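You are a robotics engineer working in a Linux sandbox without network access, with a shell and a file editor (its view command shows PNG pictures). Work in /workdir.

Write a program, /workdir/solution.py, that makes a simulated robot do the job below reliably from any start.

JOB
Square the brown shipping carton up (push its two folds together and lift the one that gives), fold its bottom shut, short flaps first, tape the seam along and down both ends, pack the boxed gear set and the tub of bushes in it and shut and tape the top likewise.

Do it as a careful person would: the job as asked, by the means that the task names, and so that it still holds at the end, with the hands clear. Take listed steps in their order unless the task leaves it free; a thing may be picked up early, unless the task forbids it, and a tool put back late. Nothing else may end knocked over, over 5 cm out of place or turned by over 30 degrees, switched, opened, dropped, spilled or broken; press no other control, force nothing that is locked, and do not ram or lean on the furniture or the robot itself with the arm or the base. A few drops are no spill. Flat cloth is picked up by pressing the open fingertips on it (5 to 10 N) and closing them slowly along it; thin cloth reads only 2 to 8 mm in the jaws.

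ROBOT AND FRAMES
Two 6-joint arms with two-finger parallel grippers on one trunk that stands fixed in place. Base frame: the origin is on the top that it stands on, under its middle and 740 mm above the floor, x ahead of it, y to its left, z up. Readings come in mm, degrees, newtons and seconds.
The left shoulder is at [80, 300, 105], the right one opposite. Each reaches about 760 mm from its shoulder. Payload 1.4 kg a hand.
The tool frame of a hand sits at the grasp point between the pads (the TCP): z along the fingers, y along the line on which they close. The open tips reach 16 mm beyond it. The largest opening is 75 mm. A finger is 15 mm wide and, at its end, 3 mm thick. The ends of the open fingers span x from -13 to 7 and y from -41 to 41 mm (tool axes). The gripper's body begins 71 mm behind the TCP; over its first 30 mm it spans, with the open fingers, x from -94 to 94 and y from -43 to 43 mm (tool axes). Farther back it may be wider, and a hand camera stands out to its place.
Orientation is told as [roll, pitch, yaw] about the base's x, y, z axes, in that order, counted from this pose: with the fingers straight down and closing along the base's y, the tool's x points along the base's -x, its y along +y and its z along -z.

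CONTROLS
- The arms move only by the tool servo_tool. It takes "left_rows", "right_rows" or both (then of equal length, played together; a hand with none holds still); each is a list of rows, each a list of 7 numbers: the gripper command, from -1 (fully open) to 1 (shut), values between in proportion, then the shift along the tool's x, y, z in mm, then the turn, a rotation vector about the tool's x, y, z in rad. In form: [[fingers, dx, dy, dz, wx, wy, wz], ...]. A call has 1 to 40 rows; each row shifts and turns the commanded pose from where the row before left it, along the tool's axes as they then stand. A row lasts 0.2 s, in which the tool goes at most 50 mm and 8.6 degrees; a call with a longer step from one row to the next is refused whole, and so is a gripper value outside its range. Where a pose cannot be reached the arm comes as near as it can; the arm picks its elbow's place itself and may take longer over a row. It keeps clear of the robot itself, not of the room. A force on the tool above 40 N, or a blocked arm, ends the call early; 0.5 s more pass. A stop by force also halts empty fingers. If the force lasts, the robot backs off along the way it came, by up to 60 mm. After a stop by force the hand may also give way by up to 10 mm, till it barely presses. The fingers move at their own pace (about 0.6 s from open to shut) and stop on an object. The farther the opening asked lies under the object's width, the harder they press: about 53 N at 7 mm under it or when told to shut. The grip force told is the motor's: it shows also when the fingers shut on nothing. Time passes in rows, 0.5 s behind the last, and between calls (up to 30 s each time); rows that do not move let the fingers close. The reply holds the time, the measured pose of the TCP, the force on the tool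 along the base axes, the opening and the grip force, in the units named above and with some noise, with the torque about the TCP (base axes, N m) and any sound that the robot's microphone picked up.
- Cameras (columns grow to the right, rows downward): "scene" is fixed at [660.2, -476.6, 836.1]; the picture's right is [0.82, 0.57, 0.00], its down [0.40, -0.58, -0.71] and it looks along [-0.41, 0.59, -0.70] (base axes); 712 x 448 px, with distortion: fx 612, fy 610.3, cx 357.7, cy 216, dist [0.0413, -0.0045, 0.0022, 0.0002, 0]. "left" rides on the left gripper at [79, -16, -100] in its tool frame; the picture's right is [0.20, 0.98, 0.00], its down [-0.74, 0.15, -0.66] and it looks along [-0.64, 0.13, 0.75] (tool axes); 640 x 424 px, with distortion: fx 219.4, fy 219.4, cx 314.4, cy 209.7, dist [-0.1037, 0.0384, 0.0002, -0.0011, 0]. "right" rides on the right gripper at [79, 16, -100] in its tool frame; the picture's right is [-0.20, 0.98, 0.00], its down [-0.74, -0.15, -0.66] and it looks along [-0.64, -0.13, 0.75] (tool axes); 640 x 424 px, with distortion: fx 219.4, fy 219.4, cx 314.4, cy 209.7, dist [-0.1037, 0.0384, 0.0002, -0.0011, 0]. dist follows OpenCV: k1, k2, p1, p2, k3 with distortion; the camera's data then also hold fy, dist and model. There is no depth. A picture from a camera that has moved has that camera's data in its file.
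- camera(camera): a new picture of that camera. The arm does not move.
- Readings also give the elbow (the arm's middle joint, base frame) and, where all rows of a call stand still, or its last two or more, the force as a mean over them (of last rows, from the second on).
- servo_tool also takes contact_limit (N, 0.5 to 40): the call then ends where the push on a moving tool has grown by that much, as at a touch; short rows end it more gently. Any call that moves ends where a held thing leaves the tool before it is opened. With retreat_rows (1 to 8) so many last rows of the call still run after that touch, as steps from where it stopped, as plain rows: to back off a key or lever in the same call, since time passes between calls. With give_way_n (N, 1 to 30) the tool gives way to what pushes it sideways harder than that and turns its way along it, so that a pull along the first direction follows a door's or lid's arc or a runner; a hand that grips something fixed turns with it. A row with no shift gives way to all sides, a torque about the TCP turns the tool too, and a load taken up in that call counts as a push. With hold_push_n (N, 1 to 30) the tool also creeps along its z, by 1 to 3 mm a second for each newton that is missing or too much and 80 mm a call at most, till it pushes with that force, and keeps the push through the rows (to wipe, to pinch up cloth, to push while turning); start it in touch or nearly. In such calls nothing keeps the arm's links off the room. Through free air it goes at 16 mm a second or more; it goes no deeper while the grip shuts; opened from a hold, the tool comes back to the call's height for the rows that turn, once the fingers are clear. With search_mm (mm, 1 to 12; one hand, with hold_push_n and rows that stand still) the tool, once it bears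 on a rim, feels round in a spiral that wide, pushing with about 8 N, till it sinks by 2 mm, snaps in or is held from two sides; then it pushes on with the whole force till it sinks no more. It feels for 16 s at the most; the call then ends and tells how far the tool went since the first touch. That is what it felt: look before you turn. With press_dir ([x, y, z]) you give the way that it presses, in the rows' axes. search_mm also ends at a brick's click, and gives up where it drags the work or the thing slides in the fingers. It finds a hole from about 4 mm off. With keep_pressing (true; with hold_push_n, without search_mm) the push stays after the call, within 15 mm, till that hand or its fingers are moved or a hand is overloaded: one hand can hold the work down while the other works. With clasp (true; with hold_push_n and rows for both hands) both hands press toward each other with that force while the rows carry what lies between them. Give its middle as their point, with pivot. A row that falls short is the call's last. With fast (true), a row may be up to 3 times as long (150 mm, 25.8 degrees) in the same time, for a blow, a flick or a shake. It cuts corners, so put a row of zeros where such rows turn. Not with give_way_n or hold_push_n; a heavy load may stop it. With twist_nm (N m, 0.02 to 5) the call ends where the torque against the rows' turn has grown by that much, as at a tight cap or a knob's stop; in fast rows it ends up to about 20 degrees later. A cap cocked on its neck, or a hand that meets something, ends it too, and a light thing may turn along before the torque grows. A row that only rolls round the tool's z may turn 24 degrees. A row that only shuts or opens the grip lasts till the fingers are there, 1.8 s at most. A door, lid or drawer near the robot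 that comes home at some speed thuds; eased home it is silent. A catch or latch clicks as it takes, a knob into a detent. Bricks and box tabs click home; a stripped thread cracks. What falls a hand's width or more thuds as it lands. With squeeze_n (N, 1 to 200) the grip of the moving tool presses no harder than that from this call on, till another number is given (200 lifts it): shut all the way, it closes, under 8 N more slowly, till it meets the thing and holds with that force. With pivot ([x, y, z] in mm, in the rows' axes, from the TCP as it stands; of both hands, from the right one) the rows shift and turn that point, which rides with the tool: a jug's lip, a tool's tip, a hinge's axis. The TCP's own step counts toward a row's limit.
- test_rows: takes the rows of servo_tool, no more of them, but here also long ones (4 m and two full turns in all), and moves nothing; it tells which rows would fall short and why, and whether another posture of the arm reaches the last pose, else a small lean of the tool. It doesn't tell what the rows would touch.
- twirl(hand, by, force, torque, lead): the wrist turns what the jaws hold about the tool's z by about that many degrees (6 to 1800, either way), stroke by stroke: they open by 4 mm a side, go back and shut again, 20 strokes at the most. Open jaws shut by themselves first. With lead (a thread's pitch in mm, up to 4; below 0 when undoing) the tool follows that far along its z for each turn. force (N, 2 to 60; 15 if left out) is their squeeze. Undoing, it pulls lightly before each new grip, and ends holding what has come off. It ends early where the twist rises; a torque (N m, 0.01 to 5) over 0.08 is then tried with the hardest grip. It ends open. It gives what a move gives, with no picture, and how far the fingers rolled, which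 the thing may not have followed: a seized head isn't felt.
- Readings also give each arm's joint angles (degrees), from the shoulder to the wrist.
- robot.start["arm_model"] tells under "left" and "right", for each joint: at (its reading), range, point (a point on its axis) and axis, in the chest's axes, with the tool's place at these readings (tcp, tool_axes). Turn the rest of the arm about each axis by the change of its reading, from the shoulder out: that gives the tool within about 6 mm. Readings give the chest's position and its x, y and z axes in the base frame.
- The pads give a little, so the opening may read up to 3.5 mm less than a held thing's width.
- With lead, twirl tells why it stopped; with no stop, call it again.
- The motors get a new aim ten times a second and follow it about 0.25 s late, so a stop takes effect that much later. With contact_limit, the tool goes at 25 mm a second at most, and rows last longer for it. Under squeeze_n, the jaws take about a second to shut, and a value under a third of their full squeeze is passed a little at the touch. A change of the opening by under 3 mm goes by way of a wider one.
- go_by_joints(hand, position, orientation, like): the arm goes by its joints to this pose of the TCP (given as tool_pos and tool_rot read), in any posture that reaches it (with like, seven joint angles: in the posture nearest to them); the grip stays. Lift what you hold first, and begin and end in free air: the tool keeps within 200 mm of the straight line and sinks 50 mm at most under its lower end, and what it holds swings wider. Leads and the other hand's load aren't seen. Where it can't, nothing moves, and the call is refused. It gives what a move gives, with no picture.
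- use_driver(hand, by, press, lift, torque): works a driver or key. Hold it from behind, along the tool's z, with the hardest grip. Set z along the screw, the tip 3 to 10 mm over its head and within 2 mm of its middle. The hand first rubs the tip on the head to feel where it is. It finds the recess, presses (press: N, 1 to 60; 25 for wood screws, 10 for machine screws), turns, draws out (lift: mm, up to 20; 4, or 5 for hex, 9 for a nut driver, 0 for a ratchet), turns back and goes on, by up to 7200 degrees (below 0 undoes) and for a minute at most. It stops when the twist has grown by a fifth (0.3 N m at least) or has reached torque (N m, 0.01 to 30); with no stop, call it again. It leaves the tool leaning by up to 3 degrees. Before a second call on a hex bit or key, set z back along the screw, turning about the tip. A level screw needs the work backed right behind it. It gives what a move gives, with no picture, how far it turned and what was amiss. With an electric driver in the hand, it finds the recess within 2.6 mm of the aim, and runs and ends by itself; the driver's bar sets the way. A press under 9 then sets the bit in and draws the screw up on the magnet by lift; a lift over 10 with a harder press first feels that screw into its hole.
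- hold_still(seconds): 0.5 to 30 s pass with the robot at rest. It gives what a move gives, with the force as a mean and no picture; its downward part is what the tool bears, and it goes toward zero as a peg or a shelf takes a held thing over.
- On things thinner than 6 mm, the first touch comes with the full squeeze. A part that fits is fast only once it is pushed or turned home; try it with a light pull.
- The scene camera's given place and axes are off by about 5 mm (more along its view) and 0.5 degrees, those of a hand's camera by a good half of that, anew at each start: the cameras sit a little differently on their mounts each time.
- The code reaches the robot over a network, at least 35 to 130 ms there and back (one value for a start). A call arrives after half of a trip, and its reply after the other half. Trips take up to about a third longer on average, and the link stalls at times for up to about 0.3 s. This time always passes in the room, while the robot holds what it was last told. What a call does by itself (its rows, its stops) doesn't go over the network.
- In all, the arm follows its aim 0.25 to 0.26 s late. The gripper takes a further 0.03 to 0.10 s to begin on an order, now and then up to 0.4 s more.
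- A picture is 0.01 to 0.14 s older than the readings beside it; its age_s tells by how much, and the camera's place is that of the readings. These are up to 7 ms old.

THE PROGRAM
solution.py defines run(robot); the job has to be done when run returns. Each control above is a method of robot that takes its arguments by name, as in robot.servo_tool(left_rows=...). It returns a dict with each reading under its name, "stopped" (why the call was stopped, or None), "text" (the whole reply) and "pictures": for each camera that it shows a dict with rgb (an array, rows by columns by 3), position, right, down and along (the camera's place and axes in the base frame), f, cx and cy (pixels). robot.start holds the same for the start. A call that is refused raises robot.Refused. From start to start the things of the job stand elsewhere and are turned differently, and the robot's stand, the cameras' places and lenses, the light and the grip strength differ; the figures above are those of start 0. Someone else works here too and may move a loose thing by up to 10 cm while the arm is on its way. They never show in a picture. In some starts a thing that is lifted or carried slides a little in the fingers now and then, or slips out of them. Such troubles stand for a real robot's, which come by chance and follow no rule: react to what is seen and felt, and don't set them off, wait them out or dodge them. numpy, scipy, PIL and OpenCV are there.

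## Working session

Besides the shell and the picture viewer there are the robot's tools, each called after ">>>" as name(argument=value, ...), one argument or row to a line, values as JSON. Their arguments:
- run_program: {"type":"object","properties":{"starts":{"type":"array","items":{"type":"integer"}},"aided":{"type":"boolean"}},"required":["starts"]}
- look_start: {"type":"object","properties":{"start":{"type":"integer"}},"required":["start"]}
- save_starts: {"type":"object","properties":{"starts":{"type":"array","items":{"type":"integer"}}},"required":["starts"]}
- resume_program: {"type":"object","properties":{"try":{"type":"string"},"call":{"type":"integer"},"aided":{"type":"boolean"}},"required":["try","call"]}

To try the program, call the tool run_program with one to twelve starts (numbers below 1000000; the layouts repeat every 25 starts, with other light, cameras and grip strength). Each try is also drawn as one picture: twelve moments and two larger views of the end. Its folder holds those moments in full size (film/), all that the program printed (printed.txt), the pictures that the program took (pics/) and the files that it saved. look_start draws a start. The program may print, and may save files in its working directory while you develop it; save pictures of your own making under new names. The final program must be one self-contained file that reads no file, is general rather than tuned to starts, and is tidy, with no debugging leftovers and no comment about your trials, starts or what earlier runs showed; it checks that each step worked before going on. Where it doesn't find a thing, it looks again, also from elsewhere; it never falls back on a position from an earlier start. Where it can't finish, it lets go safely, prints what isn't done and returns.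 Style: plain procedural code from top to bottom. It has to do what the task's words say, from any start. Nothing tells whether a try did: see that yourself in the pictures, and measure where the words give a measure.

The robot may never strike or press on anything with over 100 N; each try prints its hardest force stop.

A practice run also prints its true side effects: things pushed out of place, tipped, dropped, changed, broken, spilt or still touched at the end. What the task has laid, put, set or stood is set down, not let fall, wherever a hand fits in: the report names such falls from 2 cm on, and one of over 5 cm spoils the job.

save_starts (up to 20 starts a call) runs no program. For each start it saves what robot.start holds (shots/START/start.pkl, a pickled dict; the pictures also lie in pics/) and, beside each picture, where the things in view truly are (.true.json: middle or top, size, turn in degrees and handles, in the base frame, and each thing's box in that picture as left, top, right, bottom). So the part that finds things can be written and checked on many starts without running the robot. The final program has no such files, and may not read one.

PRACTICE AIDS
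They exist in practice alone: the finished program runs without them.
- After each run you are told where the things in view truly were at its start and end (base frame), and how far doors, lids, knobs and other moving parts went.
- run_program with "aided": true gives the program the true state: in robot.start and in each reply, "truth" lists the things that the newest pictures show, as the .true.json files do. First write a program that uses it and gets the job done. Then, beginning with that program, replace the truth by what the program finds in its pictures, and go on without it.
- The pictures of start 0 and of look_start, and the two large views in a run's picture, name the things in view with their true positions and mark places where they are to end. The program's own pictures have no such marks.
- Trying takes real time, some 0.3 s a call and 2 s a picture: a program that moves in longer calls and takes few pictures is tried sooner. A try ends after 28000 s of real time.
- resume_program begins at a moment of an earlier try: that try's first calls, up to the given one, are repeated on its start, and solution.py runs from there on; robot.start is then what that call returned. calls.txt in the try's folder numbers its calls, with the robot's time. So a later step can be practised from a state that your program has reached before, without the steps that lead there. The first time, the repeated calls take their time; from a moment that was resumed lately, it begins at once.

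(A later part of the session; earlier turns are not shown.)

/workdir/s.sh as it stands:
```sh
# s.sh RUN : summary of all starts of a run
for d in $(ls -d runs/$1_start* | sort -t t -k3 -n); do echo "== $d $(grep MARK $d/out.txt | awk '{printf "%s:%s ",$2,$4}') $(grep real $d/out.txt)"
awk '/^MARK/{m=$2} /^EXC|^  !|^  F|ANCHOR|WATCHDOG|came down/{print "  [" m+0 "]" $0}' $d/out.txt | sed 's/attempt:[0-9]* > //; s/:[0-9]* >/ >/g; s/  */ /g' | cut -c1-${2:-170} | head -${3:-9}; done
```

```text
truly, at the end (base frame, mm): brown shipping carton middle [185.0, 157.0, 50.0], turned 41.0 degrees; brown shipping carton right top flap middle [285.0, 144.0, 94.0], turned to 89.9 degrees (shut 90.0, open 0.0); brown shipping carton right wall middle [315.0, 169.0, 50.0], turned to 91.1 degrees (shut 90.0, open 0.0); blue plug middle [325.0, -444.0, 7.0], turned -90.0 degrees; brown shipping carton front top flap middle [210.0, 129.0, 98.0], turned to 90.1 degrees (shut 90.0, open 0.0); blue plug middle [325.0, -496.0, 7.0], turned -90.0 degrees; brown shipping carton back top flap middle [258.0, 68.0, 98.0], turned to 90.2 degrees (shut 90.0, open 0.0); blue motor lead middle [201.0, -470.0, 3.0]; brown shipping carton back wall middle [284.0, 40.0, 50.0], turned to 88.9 degrees (shut 90.0, open 0.0); brown shipping carton left top flap middle [183.0, 53.0, 94.0], turned to 89.9 degrees (shut 90.0, open 0.0); red tape gun middle [182.0, 540.0, 29.0], turned -170.0 degrees; brown shipping carton left wall middle [154.0, 28.0, 50.0], turned to 91.1 degrees (shut 90.0, open 0.0)
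truly, parts that move: brown shipping carton back bottom flap turns from 90 (shut) to 0 (open) degrees: 0 at the start, -1.5 to 90.4 on the way, 90 at the end; brown shipping carton back wall turns from 90 (shut) to 0 (open) degrees: 178 at the start, 45 to 178 on the way, 88.9 at the end; brown shipping carton front bottom flap turns from 90 (shut) to 0 (open) degrees: 0 at the start, -1.5 to 90.4 on the way, 90 at the end; brown shipping carton left bottom flap turns from 90 (shut) to 0 (open) degrees: 0 at the start, 0 to 151.5 on the way, 89.7 at the end; brown shipping carton left wall turns from 90 (shut) to 0 (open) degrees: 2 at the start, 2 to 135 on the way, 91.1 at the end; brown shipping carton back top flap turns from 90 (shut) to 0 (open) degrees: 0 at the start, -1.1 to 90.3 on the way, 90.2 at the end; brown shipping carton front top flap turns from 90 (shut) to 0 (open) degrees: 0 at the start, 0 to 90.1 on the way, 90.1 at the end; brown shipping carton left top flap turns from 90 (shut) to 0 (open) degrees: 0 at the start, 0 to 128.9 on the way, 89.9 at the end

start 37: the program ran to its end; ended at 1529 s after 828 calls; force stops 0; side effects: none; picture: runs/089_start37/film.png
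truly, at the start (base frame, mm): boxed gear set middle [111.0, 97.0, 18.0], turned 78.0 degrees; brown shipping carton inside top [82.0, -107.0, 79.0], turned -90.0 degrees; tub of bushes middle [216.0, 163.0, 19.0], turned -137.0 degrees; brown shipping carton back top flap middle [211.0, -256.0, 11.0], turned to 0.0 degrees (shut 90.0, open 0.0); brown shipping carton right top flap middle [208.0, -286.0, 4.0], turned to -0.0 degrees (shut 90.0, open 0.0); carton leaflet middle [502.0, -91.0, 133.0], turned -93.0 degrees; brown shipping carton front top flap middle [210.0, -106.0, 2.0], turned to 0.0 degrees (shut 90.0, open 0.0); red tape gun middle [152.0, -465.0, 29.0], turned -4.0 degrees; brown shipping carton back wall middle [125.0, -257.0, 11.0], turned to 178.0 degrees (shut 90.0, open 0.0); brown shipping carton right wall middle [125.0, -287.0, 4.0], turned to 2.0 degrees (shut 90.0, open 0.0); brown shipping carton left top flap middle [206.0, -76.0, 8.0], turned to 0.0 degrees (shut 90.0, open 0.0); blue motor lead middle [149.0, 520.0, 3.0]; brown shipping carton left wall middle [124.0, -77.0, 8.0], turned to 2.0 degrees (shut 90.0, open 0.0); brown shipping carton right bottom flap middle [43.0, -287.0, 4.0], turned to -0.0 degrees (shut 90.0, open 0.0); brown shipping carton back bottom flap middle [39.0, -257.0, 11.0], turned to 0.0 degrees (shut 90.0, open 0.0); brown shipping carton front bottom flap middle [38.0, -107.0, 2.0], turned to 0.0 degrees (shut 90.0, open 0.0)
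truly, at the end (base frame, mm): brown shipping carton middle [290.0, 36.0, 50.0], turned -139.0 degrees; brown shipping carton left top flap middle [294.0, 143.0, 94.0], turned to 90.0 degrees (shut 90.0, open 0.0); brown shipping carton left wall middle [324.0, 166.0, 50.0], turned to 92.3 degrees (shut 90.0, open 0.0); brown shipping carton back top flap middle [220.0, 128.0, 98.0], turned to 90.3 degrees (shut 90.0, open 0.0); brown shipping carton back wall middle [195.0, 157.0, 50.0], turned to 87.7 degrees (shut 90.0, open 0.0); brown shipping carton front top flap middle [265.0, 65.0, 98.0], turned to 90.3 degrees (shut 90.0, open 0.0); carton leaflet middle [502.0, -91.0, 133.0], turned -93.0 degrees; red tape gun middle [161.0, -468.0, 29.0], turned 0.0 degrees; brown shipping carton right top flap middle [191.0, 51.0, 94.0], turned to 90.0 degrees (shut 90.0, open 0.0); blue motor lead middle [149.0, 520.0, 3.0]; brown shipping carton right wall middle [161.0, 27.0, 50.0], turned to 92.3 degrees (shut 90.0, open 0.0); blue plug middle [25.0, 494.0, 7.0], turned 90.0 degrees
truly, parts that move: brown shipping carton back top flap turns from 90 (shut) to 0 (open) degrees: 0 at the start, -0.7 to 90.3 on the way, 90.3 at the end; brown shipping carton right top flap turns from 90 (shut) to 0 (open) degrees: -0 at the start, -0 to 129 on the way, 90 at the end; brown shipping carton front top flap turns from 90 (shut) to 0 (open) degrees: 0 at the start, -0.3 to 90.3 on the way, 90.3 at the end; brown shipping carton back wall turns from 90 (shut) to 0 (open) degrees: 178 at the start, 45 to 178 on the way, 87.7 at the end; brown shipping carton right wall turns from 90 (shut) to 0 (open) degrees: 2 at the start, 2 to 135 on the way, 92.3 at the end; brown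 shipping carton left top flap turns from 90 (shut) to 0 (open) degrees: 0 at the start, 0 to 128.9 on the way, 90 at the end; brown shipping carton left wall turns from 90 (shut) to 0 (open) degrees: 2 at the start, 2 to 135 on the way, 92.3 at the end; brown shipping carton right bottom flap turns from 90 (shut) to 0 (open) degrees: -0 at the start, -0 to 151.9 on the way, 89.7 at the end
Could not tape the top: the gun does not stay in the fingers

start 38: the program ran to its end; ended at 1334 s after 664 calls; force stops 0; side effects: none; picture: runs/089_start38/film.png
truly, at the start (base frame, mm): brown shipping carton middle [215.0, 140.0, 2.0], turned 90.0 degrees; boxed gear set middle [325.0, -148.0, 18.0], turned 94.0 degrees; brown shipping carton inside top [257.0, 140.0, 79.0], turned 90.0 degrees; tub of bushes middle [247.0, -28.0, 19.0], turned -104.0 degrees; brown shipping carton back bottom flap middle [301.0, 290.0, 11.0], turned to 0.0 degrees (shut 90.0, open 0.0); blue plug middle [325.0, -444.0, 7.0], turned -90.0 degrees; brown shipping carton back wall middle [215.0, 290.0, 11.0], turned to 178.0 degrees (shut 90.0, open 0.0); brown shipping carton front bottom flap middle [301.0, 140.0, 2.0], turned to 0.0 degrees (shut 90.0, open 0.0); brown shipping carton left bottom flap middle [297.0, 110.0, 8.0], turned to 0.0 degrees (shut 90.0, open 0.0); blue plug middle [325.0, -496.0, 7.0], turned -90.0 degrees; brown shipping carton left wall middle [215.0, 110.0, 8.0], turned to 2.0 degrees (shut 90.0, open 0.0); brown shipping carton back top flap middle [129.0, 290.0, 11.0], turned to 0.0 degrees (shut 90.0, open 0.0); blue motor lead middle [201.0, -470.0, 3.0]; brown shipping carton front top flap middle [129.0, 140.0,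 2.0], turned to 0.0 degrees (shut 90.0, open 0.0); brown shipping carton left top flap middle [133.0, 110.0, 8.0], turned to 0.0 degrees (shut 90.0, open 0.0); red tape gun middle [186.0, 541.0, 29.0], turned -170.0 degrees
truly, at the end (base frame, mm): brown shipping carton middle [193.0, 154.0, 50.0], turned 37.0 degrees; brown shipping carton right top flap middle [297.0, 135.0, 94.0], turned to 89.8 degrees (shut 90.0, open 0.0); brown shipping carton right wall middle [327.0, 159.0, 50.0], turned to 87.6 degrees (shut 90.0, open 0.0); blue plug middle [325.0, -444.0, 7.0], turned -90.0 degrees; brown shipping carton front top flap middle [216.0, 123.0, 98.0], turned to 89.7 degrees (shut 90.0, open 0.0); brown shipping carton back top flap middle [267.0, 65.0, 98.0], turned to 90.1 degrees (shut 90.0, open 0.0); blue plug middle [325.0, -496.0, 7.0], turned -90.0 degrees; blue motor lead middle [201.0, -470.0, 3.0]; brown shipping carton back wall middle [290.0, 35.0, 50.0], turned to 92.4 degrees (shut 90.0, open 0.0); brown shipping carton left top flap middle [186.0, 54.0, 94.0], turned to 89.8 degrees (shut 90.0, open 0.0); red tape gun middle [170.0, 554.0, 29.0], turned -171.0 degrees; brown shipping carton left wall middle [157.0, 30.0, 50.0], turned to 87.6 degrees (shut 90.0, open 0.0)
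truly, parts that move: brown shipping carton back bottom flap turns from 90 (shut) to 0 (open) degrees: 0 at the start, 0 to 90.4 on the way, 90 at the end; brown shipping carton back wall turns from 90 (shut) to 0 (open) degrees: 178 at the start, 45 to 178 on the way, 92.4 at the end; brown shipping carton front bottom flap turns from 90 (shut) to 0 (open) degrees: 0 at the start, 0 to 90.4 on the way, 90 at the end; brown shipping carton left bottom flap turns from 90 (shut) to 0 (open) degrees: 0 at the start, 0 to 152.7 on the way, 89.7 at the end; brown shipping carton left wall turns from 90 (shut) to 0 (open) degrees: 2 at the start, 2 to 135 on the way, 87.6 at the end; brown shipping carton back top flap turns from 90 (shut) to 0 (open) degrees: 0 at the start, -1 to 90.3 on the way, 90.1 at the end; brown shipping carton front top flap turns from 90 (shut) to 0 (open) degrees: 0 at the start, -2.1 to 89.7 on the way, 89.7 at the end; brown shipping carton left top flap turns from 90 (shut) to 0 (open) degrees: 0 at the start, 0 to 127.7 on the way, 89.8 at the end
Could not tape the bottom: the tape does not lie along the seam and down both ends

start 39: the program ran to its end; ended at 1194 s after 549 calls; force stops 0; side effects: none; picture: runs/089_start39/film.png
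truly, at the start (base frame, mm): boxed gear set middle [292.0, -169.0, 18.0], turned 140.0 degrees; brown shipping carton inside top [207.0, 90.0, 79.0], turned 90.0 degrees; tub of bushes middle [83.0, -92.0, 19.0], turned 27.0 degrees; brown shipping carton back bottom flap middle [251.0, 240.0, 11.0], turned to 0.0 degrees (shut 90.0, open 0.0); brown shipping carton right bottom flap middle [247.0, 270.0, 4.0], turned to -0.0 degrees (shut 90.0, open 0.0); brown shipping carton right wall middle [165.0, 270.0, 4.0], turned to 2.0 degrees (shut 90.0, open 0.0); brown shipping carton back wall middle [165.0, 240.0, 11.0], turned to 178.0 degrees (shut 90.0, open 0.0); blue plug middle [275.0, -494.0, 7.0], turned -90.0 degrees; brown shipping carton front bottom flap middle [251.0, 90.0, 2.0], turned to 0.0 degrees (shut 90.0, open 0.0); brown shipping carton left bottom flap middle [247.0, 60.0, 8.0], turned to 0.0 degrees (shut 90.0, open 0.0); blue plug middle [275.0, -546.0, 7.0], turned -90.0 degrees; brown shipping carton right top flap middle [83.0, 270.0, 4.0], turned to -0.0 degrees (shut 90.0, open 0.0); brown shipping carton back top flap middle [79.0, 240.0, 11.0], turned to 0.0 degrees (shut 90.0, open 0.0); brown shipping carton left wall middle [165.0, 60.0, 8.0], turned to 2.0 degrees (shut 90.0, open 0.0); red tape gun middle [136.0, 491.0, 29.0], turned -170.0 degrees; blue motor lead middle [151.0, -520.0, 3.0]
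truly, at the end (base frame, mm): brown shipping carton middle [200.0, 147.0, 50.0], turned 44.0 degrees; brown shipping carton right top flap middle [300.0, 139.0, 94.0], turned to 90.0 degrees (shut 90.0, open 0.0); brown shipping carton right wall middle [328.0, 164.0, 50.0], turned to 92.4 degrees (shut 90.0, open 0.0); brown shipping carton front top flap middle [227.0, 120.0, 98.0], turned to 90.2 degrees (shut 90.0, open 0.0); brown shipping carton back top flap middle [276.0, 60.0, 98.0], turned to 90.3 degrees (shut 90.0, open 0.0); blue plug middle [275.0, -494.0, 7.0], turned -90.0 degrees; brown shipping carton back wall middle [302.0, 33.0, 50.0], turned to 87.6 degrees (shut 90.0, open 0.0); blue plug middle [275.0, -546.0, 7.0], turned -90.0 degrees; red tape gun middle [133.0, 493.0, 29.0], turned -169.0 degrees; blue motor lead middle [151.0, -520.0, 3.0]; brown shipping carton left wall middle [175.0, 16.0, 50.0], turned to 92.4 degrees (shut 90.0, open 0.0)
truly, parts that move: brown shipping carton back bottom flap turns from 90 (shut) to 0 (open) degrees: 0 at the start, -1.5 to 90.3 on the way, 90 at the end; brown shipping carton right bottom flap turns from 90 (shut) to 0 (open) degrees: -0 at the start, -0 to 148.8 on the way, 89.7 at the end; brown shipping carton right wall turns from 90 (shut) to 0 (open) degrees: 2 at the start, 2 to 135 on the way, 92.4 at the end; brown shipping carton back wall turns from 90 (shut) to 0 (open) degrees: 178 at the start, 45 to 178 on the way, 87.6 at the end; brown shipping carton front bottom flap turns from 90 (shut) to 0 (open) degrees: 0 at the start, -1.5 to 90.3 on the way, 90 at the end; brown shipping carton left bottom flap turns from 90 (shut) to 0 (open) degrees: 0 at the start, 0 to 152.5 on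 the way, 89.7 at the end; brown shipping carton right top flap turns from 90 (shut) to 0 (open) degrees: -0 at the start, -0 to 131 on the way, 90 at the end; brown shipping carton back top flap turns from 90 (shut) to 0 (open) degrees: 0 at the start, -2.1 to 90.3 on the way, 90.3 at the end

start 42: the program ran to its end; ended at 1256 s after 598 calls; force stops 0; side effects: none; picture: runs/089_start42/film.png
truly, at the start (base frame, mm): boxed gear set middle [181.0, -52.0, 18.0], turned -67.0 degrees; brown shipping carton inside top [213.0, 166.0, 79.0], turned 89.0 degrees; tub of bushes middle [62.0, -145.0, 19.0], turned 7.0 degrees; brown shipping carton back bottom flap middle [261.0, 315.0, 11.0], turned to 0.0 degrees (shut 90.0, open 0.0); brown shipping carton front bottom flap middle [257.0, 165.0, 2.0], turned to 0.0 degrees (shut 90.0, open 0.0); brown shipping carton left bottom flap middle [252.0, 135.0, 8.0], turned to 0.0 degrees (shut 90.0, open 0.0); brown shipping carton back wall middle [174.0, 317.0, 11.0], turned to 178.0 degrees (shut 90.0, open 0.0); blue plug middle [225.0, -444.0, 7.0], turned -90.0 degrees; blue plug middle [225.0, -496.0, 7.0], turned -90.0 degrees; brown shipping carton left wall middle [170.0, 137.0, 8.0], turned to 2.0 degrees (shut 90.0, open 0.0); brown shipping carton back top flap middle [88.0, 319.0, 11.0], turned to 0.0 degrees (shut 90.0, open 0.0); brown shipping carton front top flap middle [84.0, 169.0, 2.0], turned to 0.0 degrees (shut 90.0, open 0.0); brown shipping carton left top flap middle [87.0, 139.0, 8.0], turned to 0.0 degrees (shut 90.0, open 0.0)
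truly, at the end (base frame, mm): brown shipping carton middle [174.0, 171.0, 50.0], turned 40.0 degrees; brown shipping carton right top flap middle [280.0, 157.0, 94.0], turned to 89.9 degrees (shut 90.0, open 0.0); brown shipping carton right wall middle [308.0, 183.0, 50.0], turned to 87.6 degrees (shut 90.0, open 0.0); brown shipping carton front top flap middle [199.0, 142.0, 98.0], turned to 90.2 degrees (shut 90.0, open 0.0); brown shipping carton back top flap middle [253.0, 87.0, 98.0], turned to 90.2 degrees (shut 90.0, open 0.0); brown shipping carton back wall middle [278.0, 57.0, 50.0], turned to 92.4 degrees (shut 90.0, open 0.0); blue plug middle [225.0, -496.0, 7.0], turned -90.0 degrees; red tape gun middle [26.0, 519.0, 29.0], turned -172.0 degrees
truly, parts that move: brown shipping carton back bottom flap turns from 90 (shut) to 0 (open) degrees: 0 at the start, -1.5 to 90.4 on the way, 90 at the end; brown shipping carton front bottom flap turns from 90 (shut) to 0 (open) degrees: 0 at the start, -1.5 to 90.4 on the way, 90 at the end; brown shipping carton left bottom flap turns from 90 (shut) to 0 (open) degrees: 0 at the start, 0 to 152.3 on the way, 89.7 at the end; brown shipping carton back wall turns from 90 (shut) to 0 (open) degrees: 178 at the start, 45 to 178 on the way, 92.4 at the end; brown shipping carton left wall turns from 90 (shut) to 0 (open) degrees: 2 at the start, 2 to 135 on the way, 87.6 at the end; brown shipping carton back top flap turns from 90 (shut) to 0 (open) degrees: 0 at the start, -2.8 to 90.3 on the way, 90.2 at the end; brown shipping carton front top flap turns from 90 (shut) to 0 (open) degrees: 0 at the start, -0.3 to 90.3 on the way, 90.2 at the end; brown shipping carton left top flap turns from 90 (shut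) to 0 (open) degrees: 0 at the start, 0 to 128.9 on the way, 89.9 at the end

start 47: the program ran to its end; ended at 1392 s after 564 calls; force stops 0; side effects: none; picture: runs/089_start47/film.png
truly, at the start (base frame, mm): brown shipping carton middle [149.0, -34.0, 2.0], turned -113.0 degrees; boxed gear set middle [222.0, 213.0, 18.0], turned 153.0 degrees; brown shipping carton inside top [111.0, -17.0, 79.0], turned -113.0 degrees; tub of bushes middle [8.0, 124.0, 19.0], turned 116.0 degrees; red tape gun middle [290.0, -381.0, 29.0], turned -2.0 degrees; carton leaflet middle [441.0, 65.0, 133.0], turned -87.0 degrees; brown shipping carton back top flap middle [170.0, -206.0, 11.0], turned to 0.0 degrees (shut 90.0, open 0.0); brown shipping carton front top flap middle [229.0, -68.0, 2.0], turned to 0.0 degrees (shut 90.0, open 0.0); brown shipping carton left top flap middle [237.0, -39.0, 8.0], turned to 0.0 degrees (shut 90.0, open 0.0); brown shipping carton back wall middle [90.0, -172.0, 11.0], turned to 178.0 degrees (shut 90.0, open 0.0); brown shipping carton left wall middle [161.0, -6.0, 8.0], turned to 2.0 degrees (shut 90.0, open 0.0); brown shipping carton right wall middle [78.0, -199.0, 4.0], turned to 2.0 degrees (shut 90.0, open 0.0); brown shipping carton left bottom flap middle [85.0, 26.0, 8.0], turned to 0.0 degrees (shut 90.0, open 0.0); blue motor lead middle [149.0, 620.0, 3.0]; brown shipping carton front bottom flap middle [70.0, 0.0, 2.0], turned to 0.0 degrees (shut 90.0, open 0.0); blue plug middle [25.0, 594.0, 7.0], turned 90.0 degrees
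truly, at the end (base frame, mm): brown shipping carton middle [250.0, 100.0, 124.0], turned 167.0 degrees; brown shipping carton inside top [233.0, 25.0, 166.0], turned 167.0 degrees; tub of bushes middle [350.0, 455.0, 19.0], turned -108.0 degrees; brown shipping carton front bottom flap middle [250.0, 100.0, 210.0], turned to -0.8 degrees (shut 90.0, open 0.0); brown shipping carton back bottom flap middle [115.0, 30.0, 210.0], turned to 1.3 degrees (shut 90.0, open 0.0); brown shipping carton left bottom flap middle [286.0, 39.0, 206.0], turned to 0.2 degrees (shut 90.0, open 0.0); brown shipping carton left wall middle [286.0, 39.0, 124.0], turned to 39.7 degrees (shut 90.0, open 0.0); brown shipping carton right bottom flap middle [80.0, 90.0, 206.0], turned to 0.1 degrees (shut 90.0, open 0.0); brown shipping carton back wall middle [115.0, 29.0, 124.0], turned to 140.3 degrees (shut 90.0, open 0.0); brown shipping carton front top flap middle [250.0, 100.0, 38.0], turned to 0.4 degrees (shut 90.0, open 0.0); brown shipping carton right wall middle [79.0, 90.0, 124.0], turned to 39.7 degrees (shut 90.0, open 0.0); brown shipping carton left top flap middle [286.0, 39.0, 42.0], turned to -0.1 degrees (shut 90.0, open 0.0); carton leaflet middle [457.0, 66.0, 133.0], turned -88.0 degrees; brown shipping carton back top flap middle [115.0, 29.0, 38.0], turned to 0.5 degrees (shut 90.0, open 0.0); brown shipping carton right top flap middle [80.0, 90.0, 42.0], turned to 0.3 degrees (shut 90.0, open 0.0); red tape gun middle [290.0, -381.0, 29.0], turned -2.0 degrees
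truly, parts that move: brown shipping carton back top flap turns from 90 (shut) to 0 (open) degrees: 0 at the start, -1.8 to 3.7 on the way, 0.5 at the end; brown shipping carton front top flap turns from 90 (shut) to 0 (open) degrees: 0 at the start, -0.9 to 3.6 on the way, 0.4 at the end; brown shipping carton left top flap turns from 90 (shut) to 0 (open) degrees: 0 at the start, -0.1 to 2.4 on the way, -0.1 at the end; brown shipping carton back wall turns from 90 (shut) to 0 (open) degrees: 178 at the start, 45 to 178 on the way, 140.3 at the end; brown shipping carton left wall turns from 90 (shut) to 0 (open) degrees: 2 at the start, 2 to 135 on the way, 39.7 at the end; brown shipping carton right wall turns from 90 (shut) to 0 (open) degrees: 2 at the start, 2 to 135 on the way, 39.7 at the end; brown shipping carton left bottom flap turns from 90 (shut) to 0 (open) degrees: 0 at the start, -1.7 to 1.8 on the way, 0.2 at the end; brown shipping carton front bottom flap turns from 90 (shut) to 0 (open) degrees: 0 at the start, -1.2 to 5.5 on the way, -0.8 at the end
Could not fold the bottom shut: the flaps do not stay folded
Could not fold the bottom shut: the robot stopped short (out of reach)
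Could not fold the bottom shut: the flaps do not stay folded

start 48: the program ran to its end; ended at 710 s after 373 calls; force stops 0; side effects: none; picture: runs/089_start48/film.png
truly, at the start (base frame, mm): boxed gear set middle [181.0, 119.0, 18.0], turned 98.0 degrees; brown shipping carton inside top [70.0, -62.0, 79.0], turned -93.0 degrees; tub of bushes middle [56.0, 149.0, 19.0], turned 144.0 degrees; carton leaflet middle [471.0, -228.0, 133.0], turned -83.0 degrees; brown shipping carton back top flap middle [190.0, -219.0, 11.0], turned to 0.0 degrees (shut 90.0, open 0.0); brown shipping carton back wall middle [104.0, -214.0, 11.0], turned to 178.0 degrees (shut 90.0, open 0.0); red tape gun middle [166.0, -533.0, 29.0], turned 21.0 degrees; brown shipping carton front top flap middle [199.0, -69.0, 2.0], turned to 0.0 degrees (shut 90.0, open 0.0); brown shipping carton left top flap middle [196.0, -39.0, 8.0], turned to 0.0 degrees (shut 90.0, open 0.0); brown shipping carton back bottom flap middle [18.0, -210.0, 11.0], turned to 0.0 degrees (shut 90.0, open 0.0); brown shipping carton left wall middle [114.0, -35.0, 8.0], turned to 2.0 degrees (shut 90.0, open 0.0); blue motor lead middle [149.0, 520.0, 3.0]; brown shipping carton front bottom flap middle [26.0, -60.0, 2.0], turned to 0.0 degrees (shut 90.0, open 0.0); brown shipping carton left bottom flap middle [32.0, -30.0, 8.0], turned to 0.0 degrees (shut 90.0, open 0.0); blue plug middle [25.0, 494.0, 7.0], turned 90.0 degrees
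truly, at the end (base frame, mm): brown shipping carton middle [201.0, 155.0, 124.0], turned -139.0 degrees; boxed gear set middle [382.0, 324.0, 18.0], turned 150.0 degrees; brown shipping carton inside top [252.0, 98.0, 166.0], turned -139.0 degrees; tub of bushes middle [447.0, 180.0, 19.0], turned 144.0 degrees; brown shipping carton right bottom flap middle [199.0, 49.0, 166.0], turned to 92.7 degrees (shut 90.0, open 0.0); brown shipping carton left bottom flap middle [300.0, 142.0, 168.0], turned to 90.8 degrees (shut 90.0, open 0.0); brown shipping carton back bottom flap middle [277.0, 59.0, 195.0], turned to 53.0 degrees (shut 90.0, open 0.0); brown shipping carton right wall middle [169.0, 25.0, 124.0], turned to 87.4 degrees (shut 90.0, open 0.0); brown shipping carton front bottom flap middle [221.0, 133.0, 195.0], turned to 52.9 degrees (shut 90.0, open 0.0); brown shipping carton left wall middle [330.0, 166.0, 124.0], turned to 87.4 degrees (shut 90.0, open 0.0); brown shipping carton back wall middle [298.0, 36.0, 124.0], turned to 92.6 degrees (shut 90.0, open 0.0); red tape gun middle [181.0, -76.0, 29.0], turned -161.0 degrees; brown shipping carton right top flap middle [169.0, 25.0, 42.0], turned to 0.0 degrees (shut 90.0, open 0.0); brown shipping carton left top flap middle [329.0, 166.0, 42.0], turned to 1.1 degrees (shut 90.0, open 0.0); brown shipping carton back top flap middle [297.0, 37.0, 38.0], turned to 1.3 degrees (shut 90.0, open 0.0); brown shipping carton front top flap middle [201.0, 155.0, 38.0], turned to 0.4 degrees (shut 90.0, open 0.0)
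truly, parts that move: brown shipping carton back top flap turns from 90 (shut) to 0 (open) degrees: 0 at the start, 0 to 2.5 on the way, 1.3 at the end; brown shipping carton back wall turns from 90 (shut) to 0 (open) degrees: 178 at the start, 45 to 178 on the way, 92.6 at the end; brown shipping carton front top flap turns from 90 (shut) to 0 (open) degrees: 0 at the start, -1.3 to 0.8 on the way, 0.4 at the end; brown shipping carton left top flap turns from 90 (shut) to 0 (open) degrees: 0 at the start, 0 to 1.9 on the way, 1.1 at the end; brown shipping carton back bottom flap turns from 90 (shut) to 0 (open) degrees: 0 at the start, 0 to 90.4 on the way, 53 at the end; brown shipping carton left wall turns from 90 (shut) to 0 (open) degrees: 2 at the start, 2 to 135 on the way, 87.4 at the end; brown shipping carton front bottom flap turns from 90 (shut) to 0 (open) degrees: 0 at the start, 0 to 90.3 on the way, 52.9 at the end; brown shipping carton left bottom flap turns from 90 (shut) to 0 (open) degrees: 0 at the start, 0 to 150.3 on the way, 90.8 at the end
Could not tape the bottom: the gun does not stay in the fingers
Could not tape the bottom: there is no free place for the gun
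Could not tape the bottom: there is no free place for the gun
```

```bash
cd /workdir; R=$(ls runs | tail -1 | cut -c1-3); echo $R; sh s.sh $R
```

```text
089
== runs/089_start30 1:53 2:99 3:182 4:242 5:569 6:636 7:667 8:699 9:756  real 2353 cpu 125 MB 314
 [4] ! 290 ['stopped in row 11 (right hand): the held thing left the tool; the commanded pose is now the measured one']
 [4]EXC Trouble('the robot stopped short (stopped in row 11 (right hand): the held thing left the tool; the commanded pose is now the measured one)') tape > fetch > hand_
 [4]ANCHOR right [-0.2 0.2 -0.3 -2.9 0. -1.1]
 [4]EXC Trouble('the gun does not stay in the fingers') tape > fetch > hand_to > pick:2161
 [5] ! 618 ['the right forearm leant on something, up to 11 N']
 [9] ! 825 ['stopped in row 40 (right hand): the arm was blocked; the commanded pose is now the measured one']
 [9]EXC Trouble('the robot stopped short (stopped in row 40 (right hand): the arm was blocked; the commanded pose is now the measured one)') tape > fetch > hand_to > put 
 [9] ! 826 ['stopped in row 3 (right hand): the arm was blocked; the commanded pose is now the measured one']
 [9]EXC Trouble('the robot stopped short (stopped in row 3 (right hand): the arm was blocked; the commanded pose is now the measured one)') follow > send:366
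== runs/089_start31 1:52 2:84 3:165  real 1654 cpu 99 MB 281
 [3]EXC Trouble('the flaps do not stay folded') fold_bottom > fold_shut:2441
 [3]EXC Trouble('the carton is not seen as it should be') fold_bottom > fold_shut > observe:1312
 [3]EXC Trouble('the flaps do not stay folded') fold_bottom > fold_shut:2441
== runs/089_start32 1:52 2:87 3:169 4:232 5:318 6:382 7:413 8:453 9:504 10:575  real 1642 cpu 57 MB 287
== runs/089_start34 1:52 2:86 3:166 4:227 5:312 6:361 7:399 8:436 9:488 10:574  real 1515 cpu 57 MB 293
 [4]ANCHOR right [ 0.3 2.6 -5.7 1.9 1.1 -0.2]
== runs/089_start35 1:52 2:86 3:167 4:240 5:312 6:363 7:393 8:430 9:496 10:570  real 1475 cpu 57 MB 296
 [4]ANCHOR right [ 0.2 1.5 -4.1 1.1 1.4 -0.4]
== runs/089_start36 1:54 2:98 3:184 4:247 5:337 6:402 7:433 8:468 9:522 10:595  real 1609 cpu 59 MB 288
 [4]ANCHOR right [ 0.1 3.1 -6.1 1.5 1.4 -0.6]
== runs/089_start37 1:53 2:84 3:165 4:224 5:366 6:420 7:449 8:490 9:564 10:825  real 1986 cpu 110 MB 298
 [9]EXC Trouble('the gun does not stay in the fingers') tape > fetch > hand_to > pick:2161
== runs/089_start38 1:54 2:88 3:171 4:246 5:403 6:459 7:498 8:532 9:589 10:661  real 1798 cpu 60 MB 298
 [4]EXC Trouble('the tape does not lie along the seam and down both ends') tape:2466
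 [8]ANCHOR left [ 3.6 -1.9 0.5 -3.4 -2.4 4.5]
== runs/089_start39 1:52 2:90 3:171 4:241 5:312 6:359 7:388 8:421 9:472 10:546  real 1492 cpu 56 MB 287
== runs/089_start42 1:53 2:84 3:167 4:244 5:332 6:387 7:416 8:453 9:513 10:595  real 1589 cpu 67 MB 286
 [8]ANCHOR left [ 2.6 -1. 0.3 -3. -2.1 3.8]
== runs/089_start47 1:52 2:84 3:255  real 1488 cpu 89 MB 274
 [2] F 158 [20, 26] squeeze
 [2] F 160 [22, 27] squeeze
 [2] F 163 [24, 31] squeeze
 [2] F 164 [24, 33] squeeze
 [2] F 165 [23, 33] squeeze
 [2] F 167 [25, 26] squeeze
 [3]EXC Trouble('the flaps do not stay folded') fold_bottom > fold_shut:2441
 [3]ANCHOR left [-2.8 0.8 -0.6 0.3 1.8 -4.3]
 [3] ! 433 ["left hand out of reach, approached as far as the arm can: row 30 (row 30: the arm would meet the robot's body; short by 18.0 mm and 2.0 degrees)"]
== runs/089_start48 1:52 2:83 3:166 4:231  real 874 cpu 61 MB 282
 [4]EXC Trouble('the gun does not stay in the fingers') tape > fetch > pick:2161
 [4]EXC NoWay('there is no free place for the gun') tape > fetch > hand_to:2263
 [4]EXC NoWay('there is no free place for the gun') tape > fetch > hand_to:2263
```

```bash
cd /workdir && for n in 48 37; do echo == $n; awk '/^MARK/{m=$2} /^grip|G centre|^move|^hold gun|^EXC/{print m, $0}' runs/089_start$n/out.txt | sed 's/  */ /g; s/torques.*//' | grep -v "hold gun" | awk '/grip/{printf "%s", $0; next} {print}' | cut -c1-190 | head -42; done
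```

```text
== 48
1 move gear set left [380. 320.] 150 27
1 move tub left [440. 180.] 0 9
4 move gun right [ 177. -116.9] -179 16
4 grip [ 4. -12. -3.] 0.44 [-0.5 0.2 0.6 -0. -0.3 0. ] 0.5 [-60.8 -17.2 31.6] -7.34 G centre [-5. -0. 36.] handle [-98. -16. 41.] 
4 grip [ 4. -8. 0.] 0.55 [-1.7 0.4 1.7 0.1 -0.1 0.4] 0.81 [-60.3 -17.4 26.3] -4.14 G centre [-5. -2. 32.] handle [-99. -18. 38.] 
4 grip [-12. -28. -3.] 0.08 [ 5.8 0. -0.8 -0. 1.5 -0.1] 0.16 [-51.1 -17. 48.3] -5.54 G centre [ 5. 1. 56.] handle [-89. -16. 60.] 
4 grip [-12. -24. -3.] 0.05 [ 6. 0. -0.9 0. 1.7 -0. ] 0.17 [-51.5 -17. 44.4] -5.34 G centre [ 4. 0. 51.] handle [-91. -16. 55.] 
4 grip [-12. -20. -3.] 0.1 [ 2.8 -0.2 0.4 0.1 0.3 -0.1] 0.06 [-47.8 -16.8 39. ] -6.74 G centre [ 6. 1. 45.] handle [-87. -15. 50.] 
4 grip [ -4. -16. -3.] 0.06 [ 1.5 -0.3 2.4 0.1 -2.5 -0.1] 0.21 [-54.1 -16.7 33.2] -9.54 G centre [ 2. 0. 35.] handle [-91. -15. 45.] 
4 EXC Trouble('the gun does not stay in the fingers') attempt:2519 > tape:2458 > fetch:2268 > pick:2161
4 EXC NoWay('there is no free place for the gun') attempt:2519 > tape:2458 > fetch:2267 > hand_to:2263
4 EXC NoWay('there is no free place for the gun') attempt:2519 > tape:2458 > fetch:2267 > hand_to:2263
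== 37
1 move gear set left [380. 340.] 150 23
1 move tub left [440. 220.] 45 26
4 move gun right [ 230.1 -112.5] -2 17
4 grip [ 4. 0. 21.] 0.34 [ 1.5 0.2 -0.4 0. -0.9 -0.6] 0.3 [-63.3 -17.3 19.1] 16.14 G centre [-21. -2. 38.] handle [-108. -18. 3.] 
4 grip [ 0. -4. 18.] 0.34 [ 2. -0.1 -0.2 0. -2. -0.7] 0.35 [-61.1 -17. 24.1] 12.04 G centre [-17. -2. 40.] handle [-109. -17. 15.] 
4 grip [4. 0. 0.] 0.27 [ 3.6 -0.1 -3.5 -0.4 0.1 -0.3] 0.75 [-65.6 -16.9 23.5] -3.94 G centre [-7. -3. 28.] handle [-101. -16. 31.] 
4 grip [-4. 4. 6.] 0.35 [ 2.8 0.3 0.9 -0. -1.5 0.2] 0.63 [-56.5 -17.3 15.5] 0.54 G centre [-7. -1. 28.] handle [-102. -14. 21.] 
4 grip [-8. -4. 6.] 0.29 [-0.4 -0.2 -0.5 -0. -0.8 -0. ] 0.11 [-50. -16.8 25.2] 1.24 G centre [ 6. -0. 44.] handle [-87. -15. 36.] 
4 grip [ 0. -4. 0.] 0.41 [-0.4 0.4 2.8 0. 0.8 -0.2] 0.55 [-57.6 -17.4 21.2] -3.24 G centre [-7. -1. 32.] handle [-101. -14. 31.] 
4 grip [ 8. -4. 0.] 0.32 [ 1.8 0.2 -0.9 -0.3 -0.4 -0.4] 0.8 [-67.8 -17.3 25. ] -4.44 G centre [-6. -2. 28.] handle [-101. -15. 28.] 
4 grip [ 4. -4. 21.] 0.32 [ 1.5 -0. -0.2 0. -0.4 -0.5] 0.26 [-64.7 -17. 22.6] 16.64 G centre [-21. -2. 42.] handle [-109. -16. 7.] 
9 move gun right [ 231.8 -102.3] 0 20
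9 grip [ 4. -4. 18.] 0.36 [ 0.7 0.1 -0.2 -0. -0.8 -0.4] 0.31 [-63.7 -17.1 22.8] 13.29 G centre [-20. -3. 39.] handle [-109. -17. 9.] 
9 grip [ 0. -4. 18.] 0.35 [ 1.6 0.1 -0.3 0. -0.8 -0.8] 0.38 [-60.8 -17.2 24.1] 13.29 G centre [-17. -1. 41.] handle [-107. -18. 10.] 
9 grip [ 0. -4. 24.] 0.33 [ 1.5 0.2 -1. 0.1 -1. -0.7] 0.3 [-61.1 -17.2 24.7] 19.09 G centre [-19. -1. 45.] handle [-105. -17. 7.] 
9 grip [ 4. -4. 18.] 0.35 [ 1.8 -0. -0.9 -0. -1. -0.4] 0.32 [-64.7 -17. 23.6] 13.09 G centre [-19. -3. 42.] handle [-110. -18. 13.] 
9 EXC Trouble('the gun does not stay in the fingers') attempt:2519 > tape:2458 > fetch:2267 > hand_to:2260 > pick:2161
9 move gun right [ 228.9 -106.4] -2 19
9 grip [-16. 0. 18.] 0.36 [ 0.2 0.4 -1.2 0. -0.3 -0.4] 0.25 [-43. -17.3 26.1] 13.79 G centre [ 2. -4. 44.] handle [-87. -18. 14.] 
9 grip [-16. 4. 18.] 0.37 [ 0.3 0. -2.5 -0. 0.3 0. ] 0.23 [-41.8 -17. 23.8] 14.39 G centre [ 3. -4. 43.] handle [-86. -18. 12.] 
9 grip [-16. 4. 18.] 0.37 [-0.9 -0.2 -2. 0.3 -0.8 0.2] 0.26 [-40.6 -16.9 22.9] 13.29 G centre [ 4. -2. 41.] handle [-85. -16. 13.] 
9 grip [-16. 0. 18.] 0.38 [-1.3 -0.5 -2.7 0.3 -1.2 0.4] 0.28 [-41.3 -16.5 27.3] 12.89 G centre [ 5. -3. 45.] handle [-86. -17. 18.] 
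9 grip [4. 0. 0.] 0.27 [ 3.9 0.1 -3.6 -0.4 0. 0. ] 0.81 [-65.9 -17.1 23.6] -4.09 G centre [-6. -4. 29.] handle [-100. -17. 31.] 
9 grip [0. 0. 0.] 0.37 [ 0.1 0.3 0. 0. -0.2 0.2] 0.57 [-58.1 -17.3 20. ] -4.29 G centre [-8. -1. 30.] handle [-103. -14. 30.] 
9 grip [ 0. -4. 3.] 0.13 [ 2.9 -0.6 5.4 0.3 -1.6 0.3] 0.33 [-61.2 -16.4 18.7] -2.69 G centre [-3. 0. 34.] handle [-97. -15. 32.] 
9 grip [0. 0. 0.] 0.43 [-1. 0.3 1.6 0.1 -0.6 -0.2] 0.67 [-57. -17.3 18.4] -4.69 G centre [-7. -2. 31.] handle [-101. -15. 29.] 
9 grip [4. 0. 0.] 0.31 [ 3.9 -0.7 -2.8 -0.1 0.5 -0.3] 0.75 [-65.9 -16.3 22.7] -3.59 G centre [-5. -1. 26.] handle [-99. -14. 24.] 
9 grip [ 0. -8. 24.] 0.32 [ 2.3 -0.4 -0. 0.1 -0.9 -0.7] 0.24 [-63.4 -16.7 27.4] 19.19 G centre [-22. -2. 49.] handle [-109. -17. 11.] 
```

```bash
cd /workdir && for n in 30; do echo == $n; awk '/^MARK/{m=$2} /^grip|G centre|^move|^EXC|^  !/{print m, $0}' runs/089_start$n/out.txt | sed 's/  */ /g; s/torques.*//; s/\] \[[^]]*\] \(0\.[0-9]*\) /] \1 /' | awk '/grip/{printf "%s ", $0; next} {print}' | sed 's/\(grip \[[^]]*\] [0-9.]*\) \[[^]]*\]/\1/; s/[0-9] G centre//' | cut -c1-120 | head -52; done; grep -n -A14 "^LOOKS" src/g_find.py; grep -n -A14 "^def evidence" src/*.py | cut -d- -f3-; cat q.py li.py; python3 li.py 089_48:4
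```

```text
== 30
1 move tub left [380. 320.] 0 27
1 move gear set right [180. 80.] 150 12
1 move gear set left [460. 200.] 180 28
4 move gun right [ 177. -110.6] -15 13
4 grip [ -8. -16. 27.] 0.31 0.27 [-59.9 -17.1 38.7] 22.9  [16. 7. 83.] handle [-68. -12. 41.] 
4 grip [ 4. -8. 18.] 0.35 0.39 [-65.7 -17.8 26.8] 12.6  [15. 6. 56.] handle [-73. -13. 30.] 
4 ! 290 ['stopped in row 11 (right hand): the held thing left the tool; the commanded pose is now the measured one']
4 EXC Trouble('the robot stopped short (stopped in row 11 (right hand): the held thing left the tool; the commanded pose
4 move gun right [ 177.8 -112.3] -14 13
4 grip [ -4. -24. 21.] 0.32 0.39 [-64.6 -17.2 44.3] 16.0  [14. 4. 78.] handle [-73. -14. 47.] 
4 grip [ 0. -24. 21.] 0.32 0.44 [-67.7 -17.2 43.1] 15.6  [12. 2. 78.] handle [-75. -17. 45.] 
4 grip [ -4. -20. 21.] 0.34 0.41 [-63.4 -17.5 41.1] 14.9  [16. 1. 73.] handle [-72. -17. 44.] 
4 EXC Trouble('the gun does not stay in the fingers') attempt:2519 > tape:2458 > fetch:2267 > hand_to:2260 > pick:2161
4 move gun right [155.8 -77.1] 139 20
4 grip [-4. -8. 0.] 0.37 0.81 [-56.4 -17.2 27.8] -4.7  [20. -3. 34.] handle [-74. -21. 37.] 
4 grip [ 0. -16. 0.] 0.74 0.75 [-56.5 -17.3 34.7] -4.8  [-18. -17. 30.] handle [-111. -34. 41.] 
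4 grip [ -4. -12. -3.] 0.55 0.52 [-54.7 -18.1 30.4] -7.9  [-11. -14. 35.] handle [-104. -30. 43.] 
4 grip [-4. -4. 3.] 0.39 0.23 [-54.4 -17.7 21.3] -3.0  [ 2. -12. 21.] handle [-92. -28. 20.] 
4 grip [ 4. 0. -3.] 0.59 0.68 [-64.8 -17.7 20. ] -6.6  [-20. -14. 28.] handle [-114. -31. 32.] 
4 move gun right [ 180. -620.] -150 23
4 grip [ 4. -4. -3.] 0.77 0.72 [-61. -17.5 23.3] -7.1  [-18. -15. 29.] handle [-112. -32. 34.] 
4 grip [ 4. -4. -3.] 0.42 0.4 [-59.9 -17.5 24.2] -6.0  [-30. 9. 33.] handle [-123. -8. 36.] 
4 grip [ 4. -28. 15.] 0.32 0.42 [-66.6 -16.4 45.5] 8.2  [-30. 9. 58.] handle [-121. -7. 38.] 
4 grip [ 4. -12. 21.] 0.31 0.3 [-66.1 -17.4 30.5] 16.3  [-31. 11. 50.] handle [-118. -8. 16.] 
4 grip [ 8. -4. 3.] 0.32 0.45 [-63.8 -17.4 24.7] -1.6  [-25. 14. 32.] handle [-118. -4. 29.] 
4 grip [ 4. -12. -3.] 0.29 0.86 [-64.8 -16.4 32.2] -6.0  [21. 6. 31.] handle [-72. -11. 37.] 
5 ! 618 ['the right forearm leant on something, up to 11 N']
9 move gun right [138.1 -84.3] 129 16
9 grip [ -8. -16. 27.] 0.32 0.29 [-60.4 -17.2 38.3] 22.0  [15. 8. 79.] handle [-70. -11. 39.] 
9 grip [ -8. -24. 24.] 0.34 0.38 [-62.8 -16.9 44.6] 19.2  [13. 5. 80.] handle [-73. -14. 44.] 
9 grip [ 8. -8. 21.] 0.36 0.37 [-64.9 -17.9 24.6] 14.8  [15. 1. 55.] handle [-74. -17. 26.] 
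9 grip [ 0. -8. 15.] 0.36 0.45 [-62.7 -17.7 27.7] 9.6  [18. 0. 49.] handle [-73. -17. 28.] 
9 ! 825 ['stopped in row 40 (right hand): the arm was blocked; the commanded pose is now the measured one']
9 EXC Trouble('the robot stopped short (stopped in row 40 (right hand): the arm was blocked; the commanded pose is now t
9 ! 826 ['stopped in row 3 (right hand): the arm was blocked; the commanded pose is now the measured one']
9 EXC Trouble('the robot stopped short (stopped in row 3 (right hand): the arm was blocked; the commanded pose is now th
9 ! 828 ['stopped in row 7 (right hand): the arm was blocked; the commanded pose is now the measured one']
9 EXC Trouble('the robot stopped short (stopped in row 7 (right hand): the arm was blocked; the commanded pose is now th
9 ! 830 ['heard: thud']
9 ! 831 ['stopped in row 3 (right hand): the held thing left the tool; the commanded pose is now the measured one']
9 EXC Trouble('the robot stopped short (stopped in row 3 (right hand): the held thing left the tool; the commanded pose 
9 move gun right [140.8 -83.6] 130 16
9 grip [ 0. -32. 6.] 0.36 0.45 [-59.2 -16.6 50.5] 0.7  [ 17. -16. 62.] handle [-76. -34. 54.] 
9 grip [ -8. -16. 12.] 0.36 0.38 [-55.6 -16.9 38. ] 6.3  [ 19. -18. 54.] handle [-73. -37. 38.] 
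9 EXC NoWay('a pose is out of reach') attempt:2519 > tape:2458 > fetch:2267 > hand_to:2260 > pick:2159 > set_down:2174 >
9 move gun right [140.5 -83.4] 131 17
9 grip [ -4. -12. 0.] 0.37 0.75 [-58.2 -16.6 34.4] -6.2  [ 13. -22. 36.] handle [-80. -40. 39.] 
9 grip [ 0. -16. -3.] 0.39 0.78 [-60.3 -16.5 36. ] -7.8  [ 13. -21. 37.] handle [-80. -39. 44.] 
9 grip [ 0. -28. -3.] 0.37 0.71 [-57.8 -16.4 43.4] -9.6  [ 13. -23. 39.] handle [-81. -40. 47.] 
9 grip [ -8. -16. 0.] 0.36 0.76 [-58.4 -16.8 37.3] -7.8  [ 15. -21. 35.] handle [-79. -40. 41.] 
9 EXC Trouble('the gun does not stay in the fingers') attempt:2519 > tape:2458 > fetch:2267 > hand_to:2260 > pick:2161
6:LOOKS = {
7-    "gear set": [("white orange", 0.35, lattice(np.linspace(-44, 44, 9), [-20, -7, 7, 20], 36)), ("white", 0.2, border(47, 23, 36)),
8-                 ("warm", 0.2, border(47, 22, 8)), ("table", 0.25, border(68, 43, 18))],
9-    "tub": [("blue pale white", 0.25, ring(0, 0, 38, 11)), ("blue", 0.3, ring(0, 0, 38, 23)), ("blue pale", 0.2, ring(0, 0, 15, 21)),
10-            ("table", 0.25, ring(0, 0, 19, 44))],
11-    "gun": [("red", 0.25, ring(33, 8, 54, 26)), ("orange", 0.25, ring(33, 8, 50, 46)),
12-            ("red", 0.3, lattice(np.arange(-145, -40, 7), -17, 29)), ("table", 0.2, lattice(np.arange(-165, -60, 12), [-58, 24], 15))],
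13-    "held gun": [("red", 0.3, ring(33, 8, 53, 34)), ("orange card", 0.3, ring(33, 8, 53, 42)), ("orange card", 0.1, ring(33, 8, 53, 51)),
14-                 ("red", 0.3, lattice(np.arange(-148, -39, 9), -17, [18, 29, 40]))],
15-    "leaflet": [("white", 0.35, at(SLANT, lattice(np.linspace(-200, 200, 17), 0, [8, 290]))),
16-                ("white", 0.2, at(SLANT, lattice([-203, 203], 0, np.linspace(8, 290, 6)))),
17-                ("table", 0.25, lattice(np.linspace(-200, 200, 17), -110, 0)), ("table", 0.2, lattice([-226, 226], [-95, -80, -65], 0))],
18-    "flat": [("card", 0.3, lattice(np.linspace(-150, 150, 9), np.linspace(-90, 90, 5), 10)), ("card", 0.35, border(170, 114, 10)),
19-             ("table", 0.35, border(193, 136, 10))]}
20-CORNERS = lattice([-1, 1], [-1, 1], [-1, 1])
src/f_look.py:148:def evidence(views, kinds, points):
    """From -1 to 1, how far the views agree that the points show these colours; 0 where none sees them."""
    total, weight = 0.0, 0.03
    for view in views:
        uv = project(view, points)
        sees = seen(view, points, uv) * np.minimum(1.4 * view["f"] / np.linalg.norm(points - view["T"][:3, 3], axis=-1), 1) ** 2
        total, weight = total + sees * (2 * suit(view, kinds, uv) - 1), weight + sees
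    return total / weight


def match(views, parts, T):
    return sum(weight * evidence(views, kinds, at(T, points)).mean() for kinds, weight, points in parts)


def locate(views, parts, middle, span, yaws, cell=6.0):
# crops round the carton: q.py cols radius size RUN:i,j,k ...
from lib import *
import sys
ims=[];labs=[]
for a in sys.argv[4:]:
    run,I=a.split(':'); L=pickle.load(open('runs/'+run.replace('_','_start')+'/log.pkl','rb'))
    for i in eval('['+I+']'):
        v=mkview(L[i],True); ims.append(crop(v,v['rgb'],S['box']['T'][:3,3]+[0,0,20],float(sys.argv[2]),int(sys.argv[3]))[0]); labs.append(f"{run} {i%len(L)} c{L[i]['call']}")
sheet(ims,int(sys.argv[1]),labels=labs)
import pickle,sys
for a in sys.argv[1:]:
    run,t=a.split(':'); L=pickle.load(open('runs/'+run.replace('_','_start')+'/log.pkl','rb'))
    print(run,' '.join(f"{i}:{e['call']}{e['cam'][0]}" for i,e in enumerate(L) if str(e['tag']) in t.split(',') and (i+1==len(L) or L[i+1]['call']>e['call']+1)))
089_48 62:242r 64:247s 66:253s 68:256s 70:266s 72:273s 74:285s 76:294s 78:303s 80:311s 82:323s 84:331s 87:345r 90:357r 93:365r 96:373r
```

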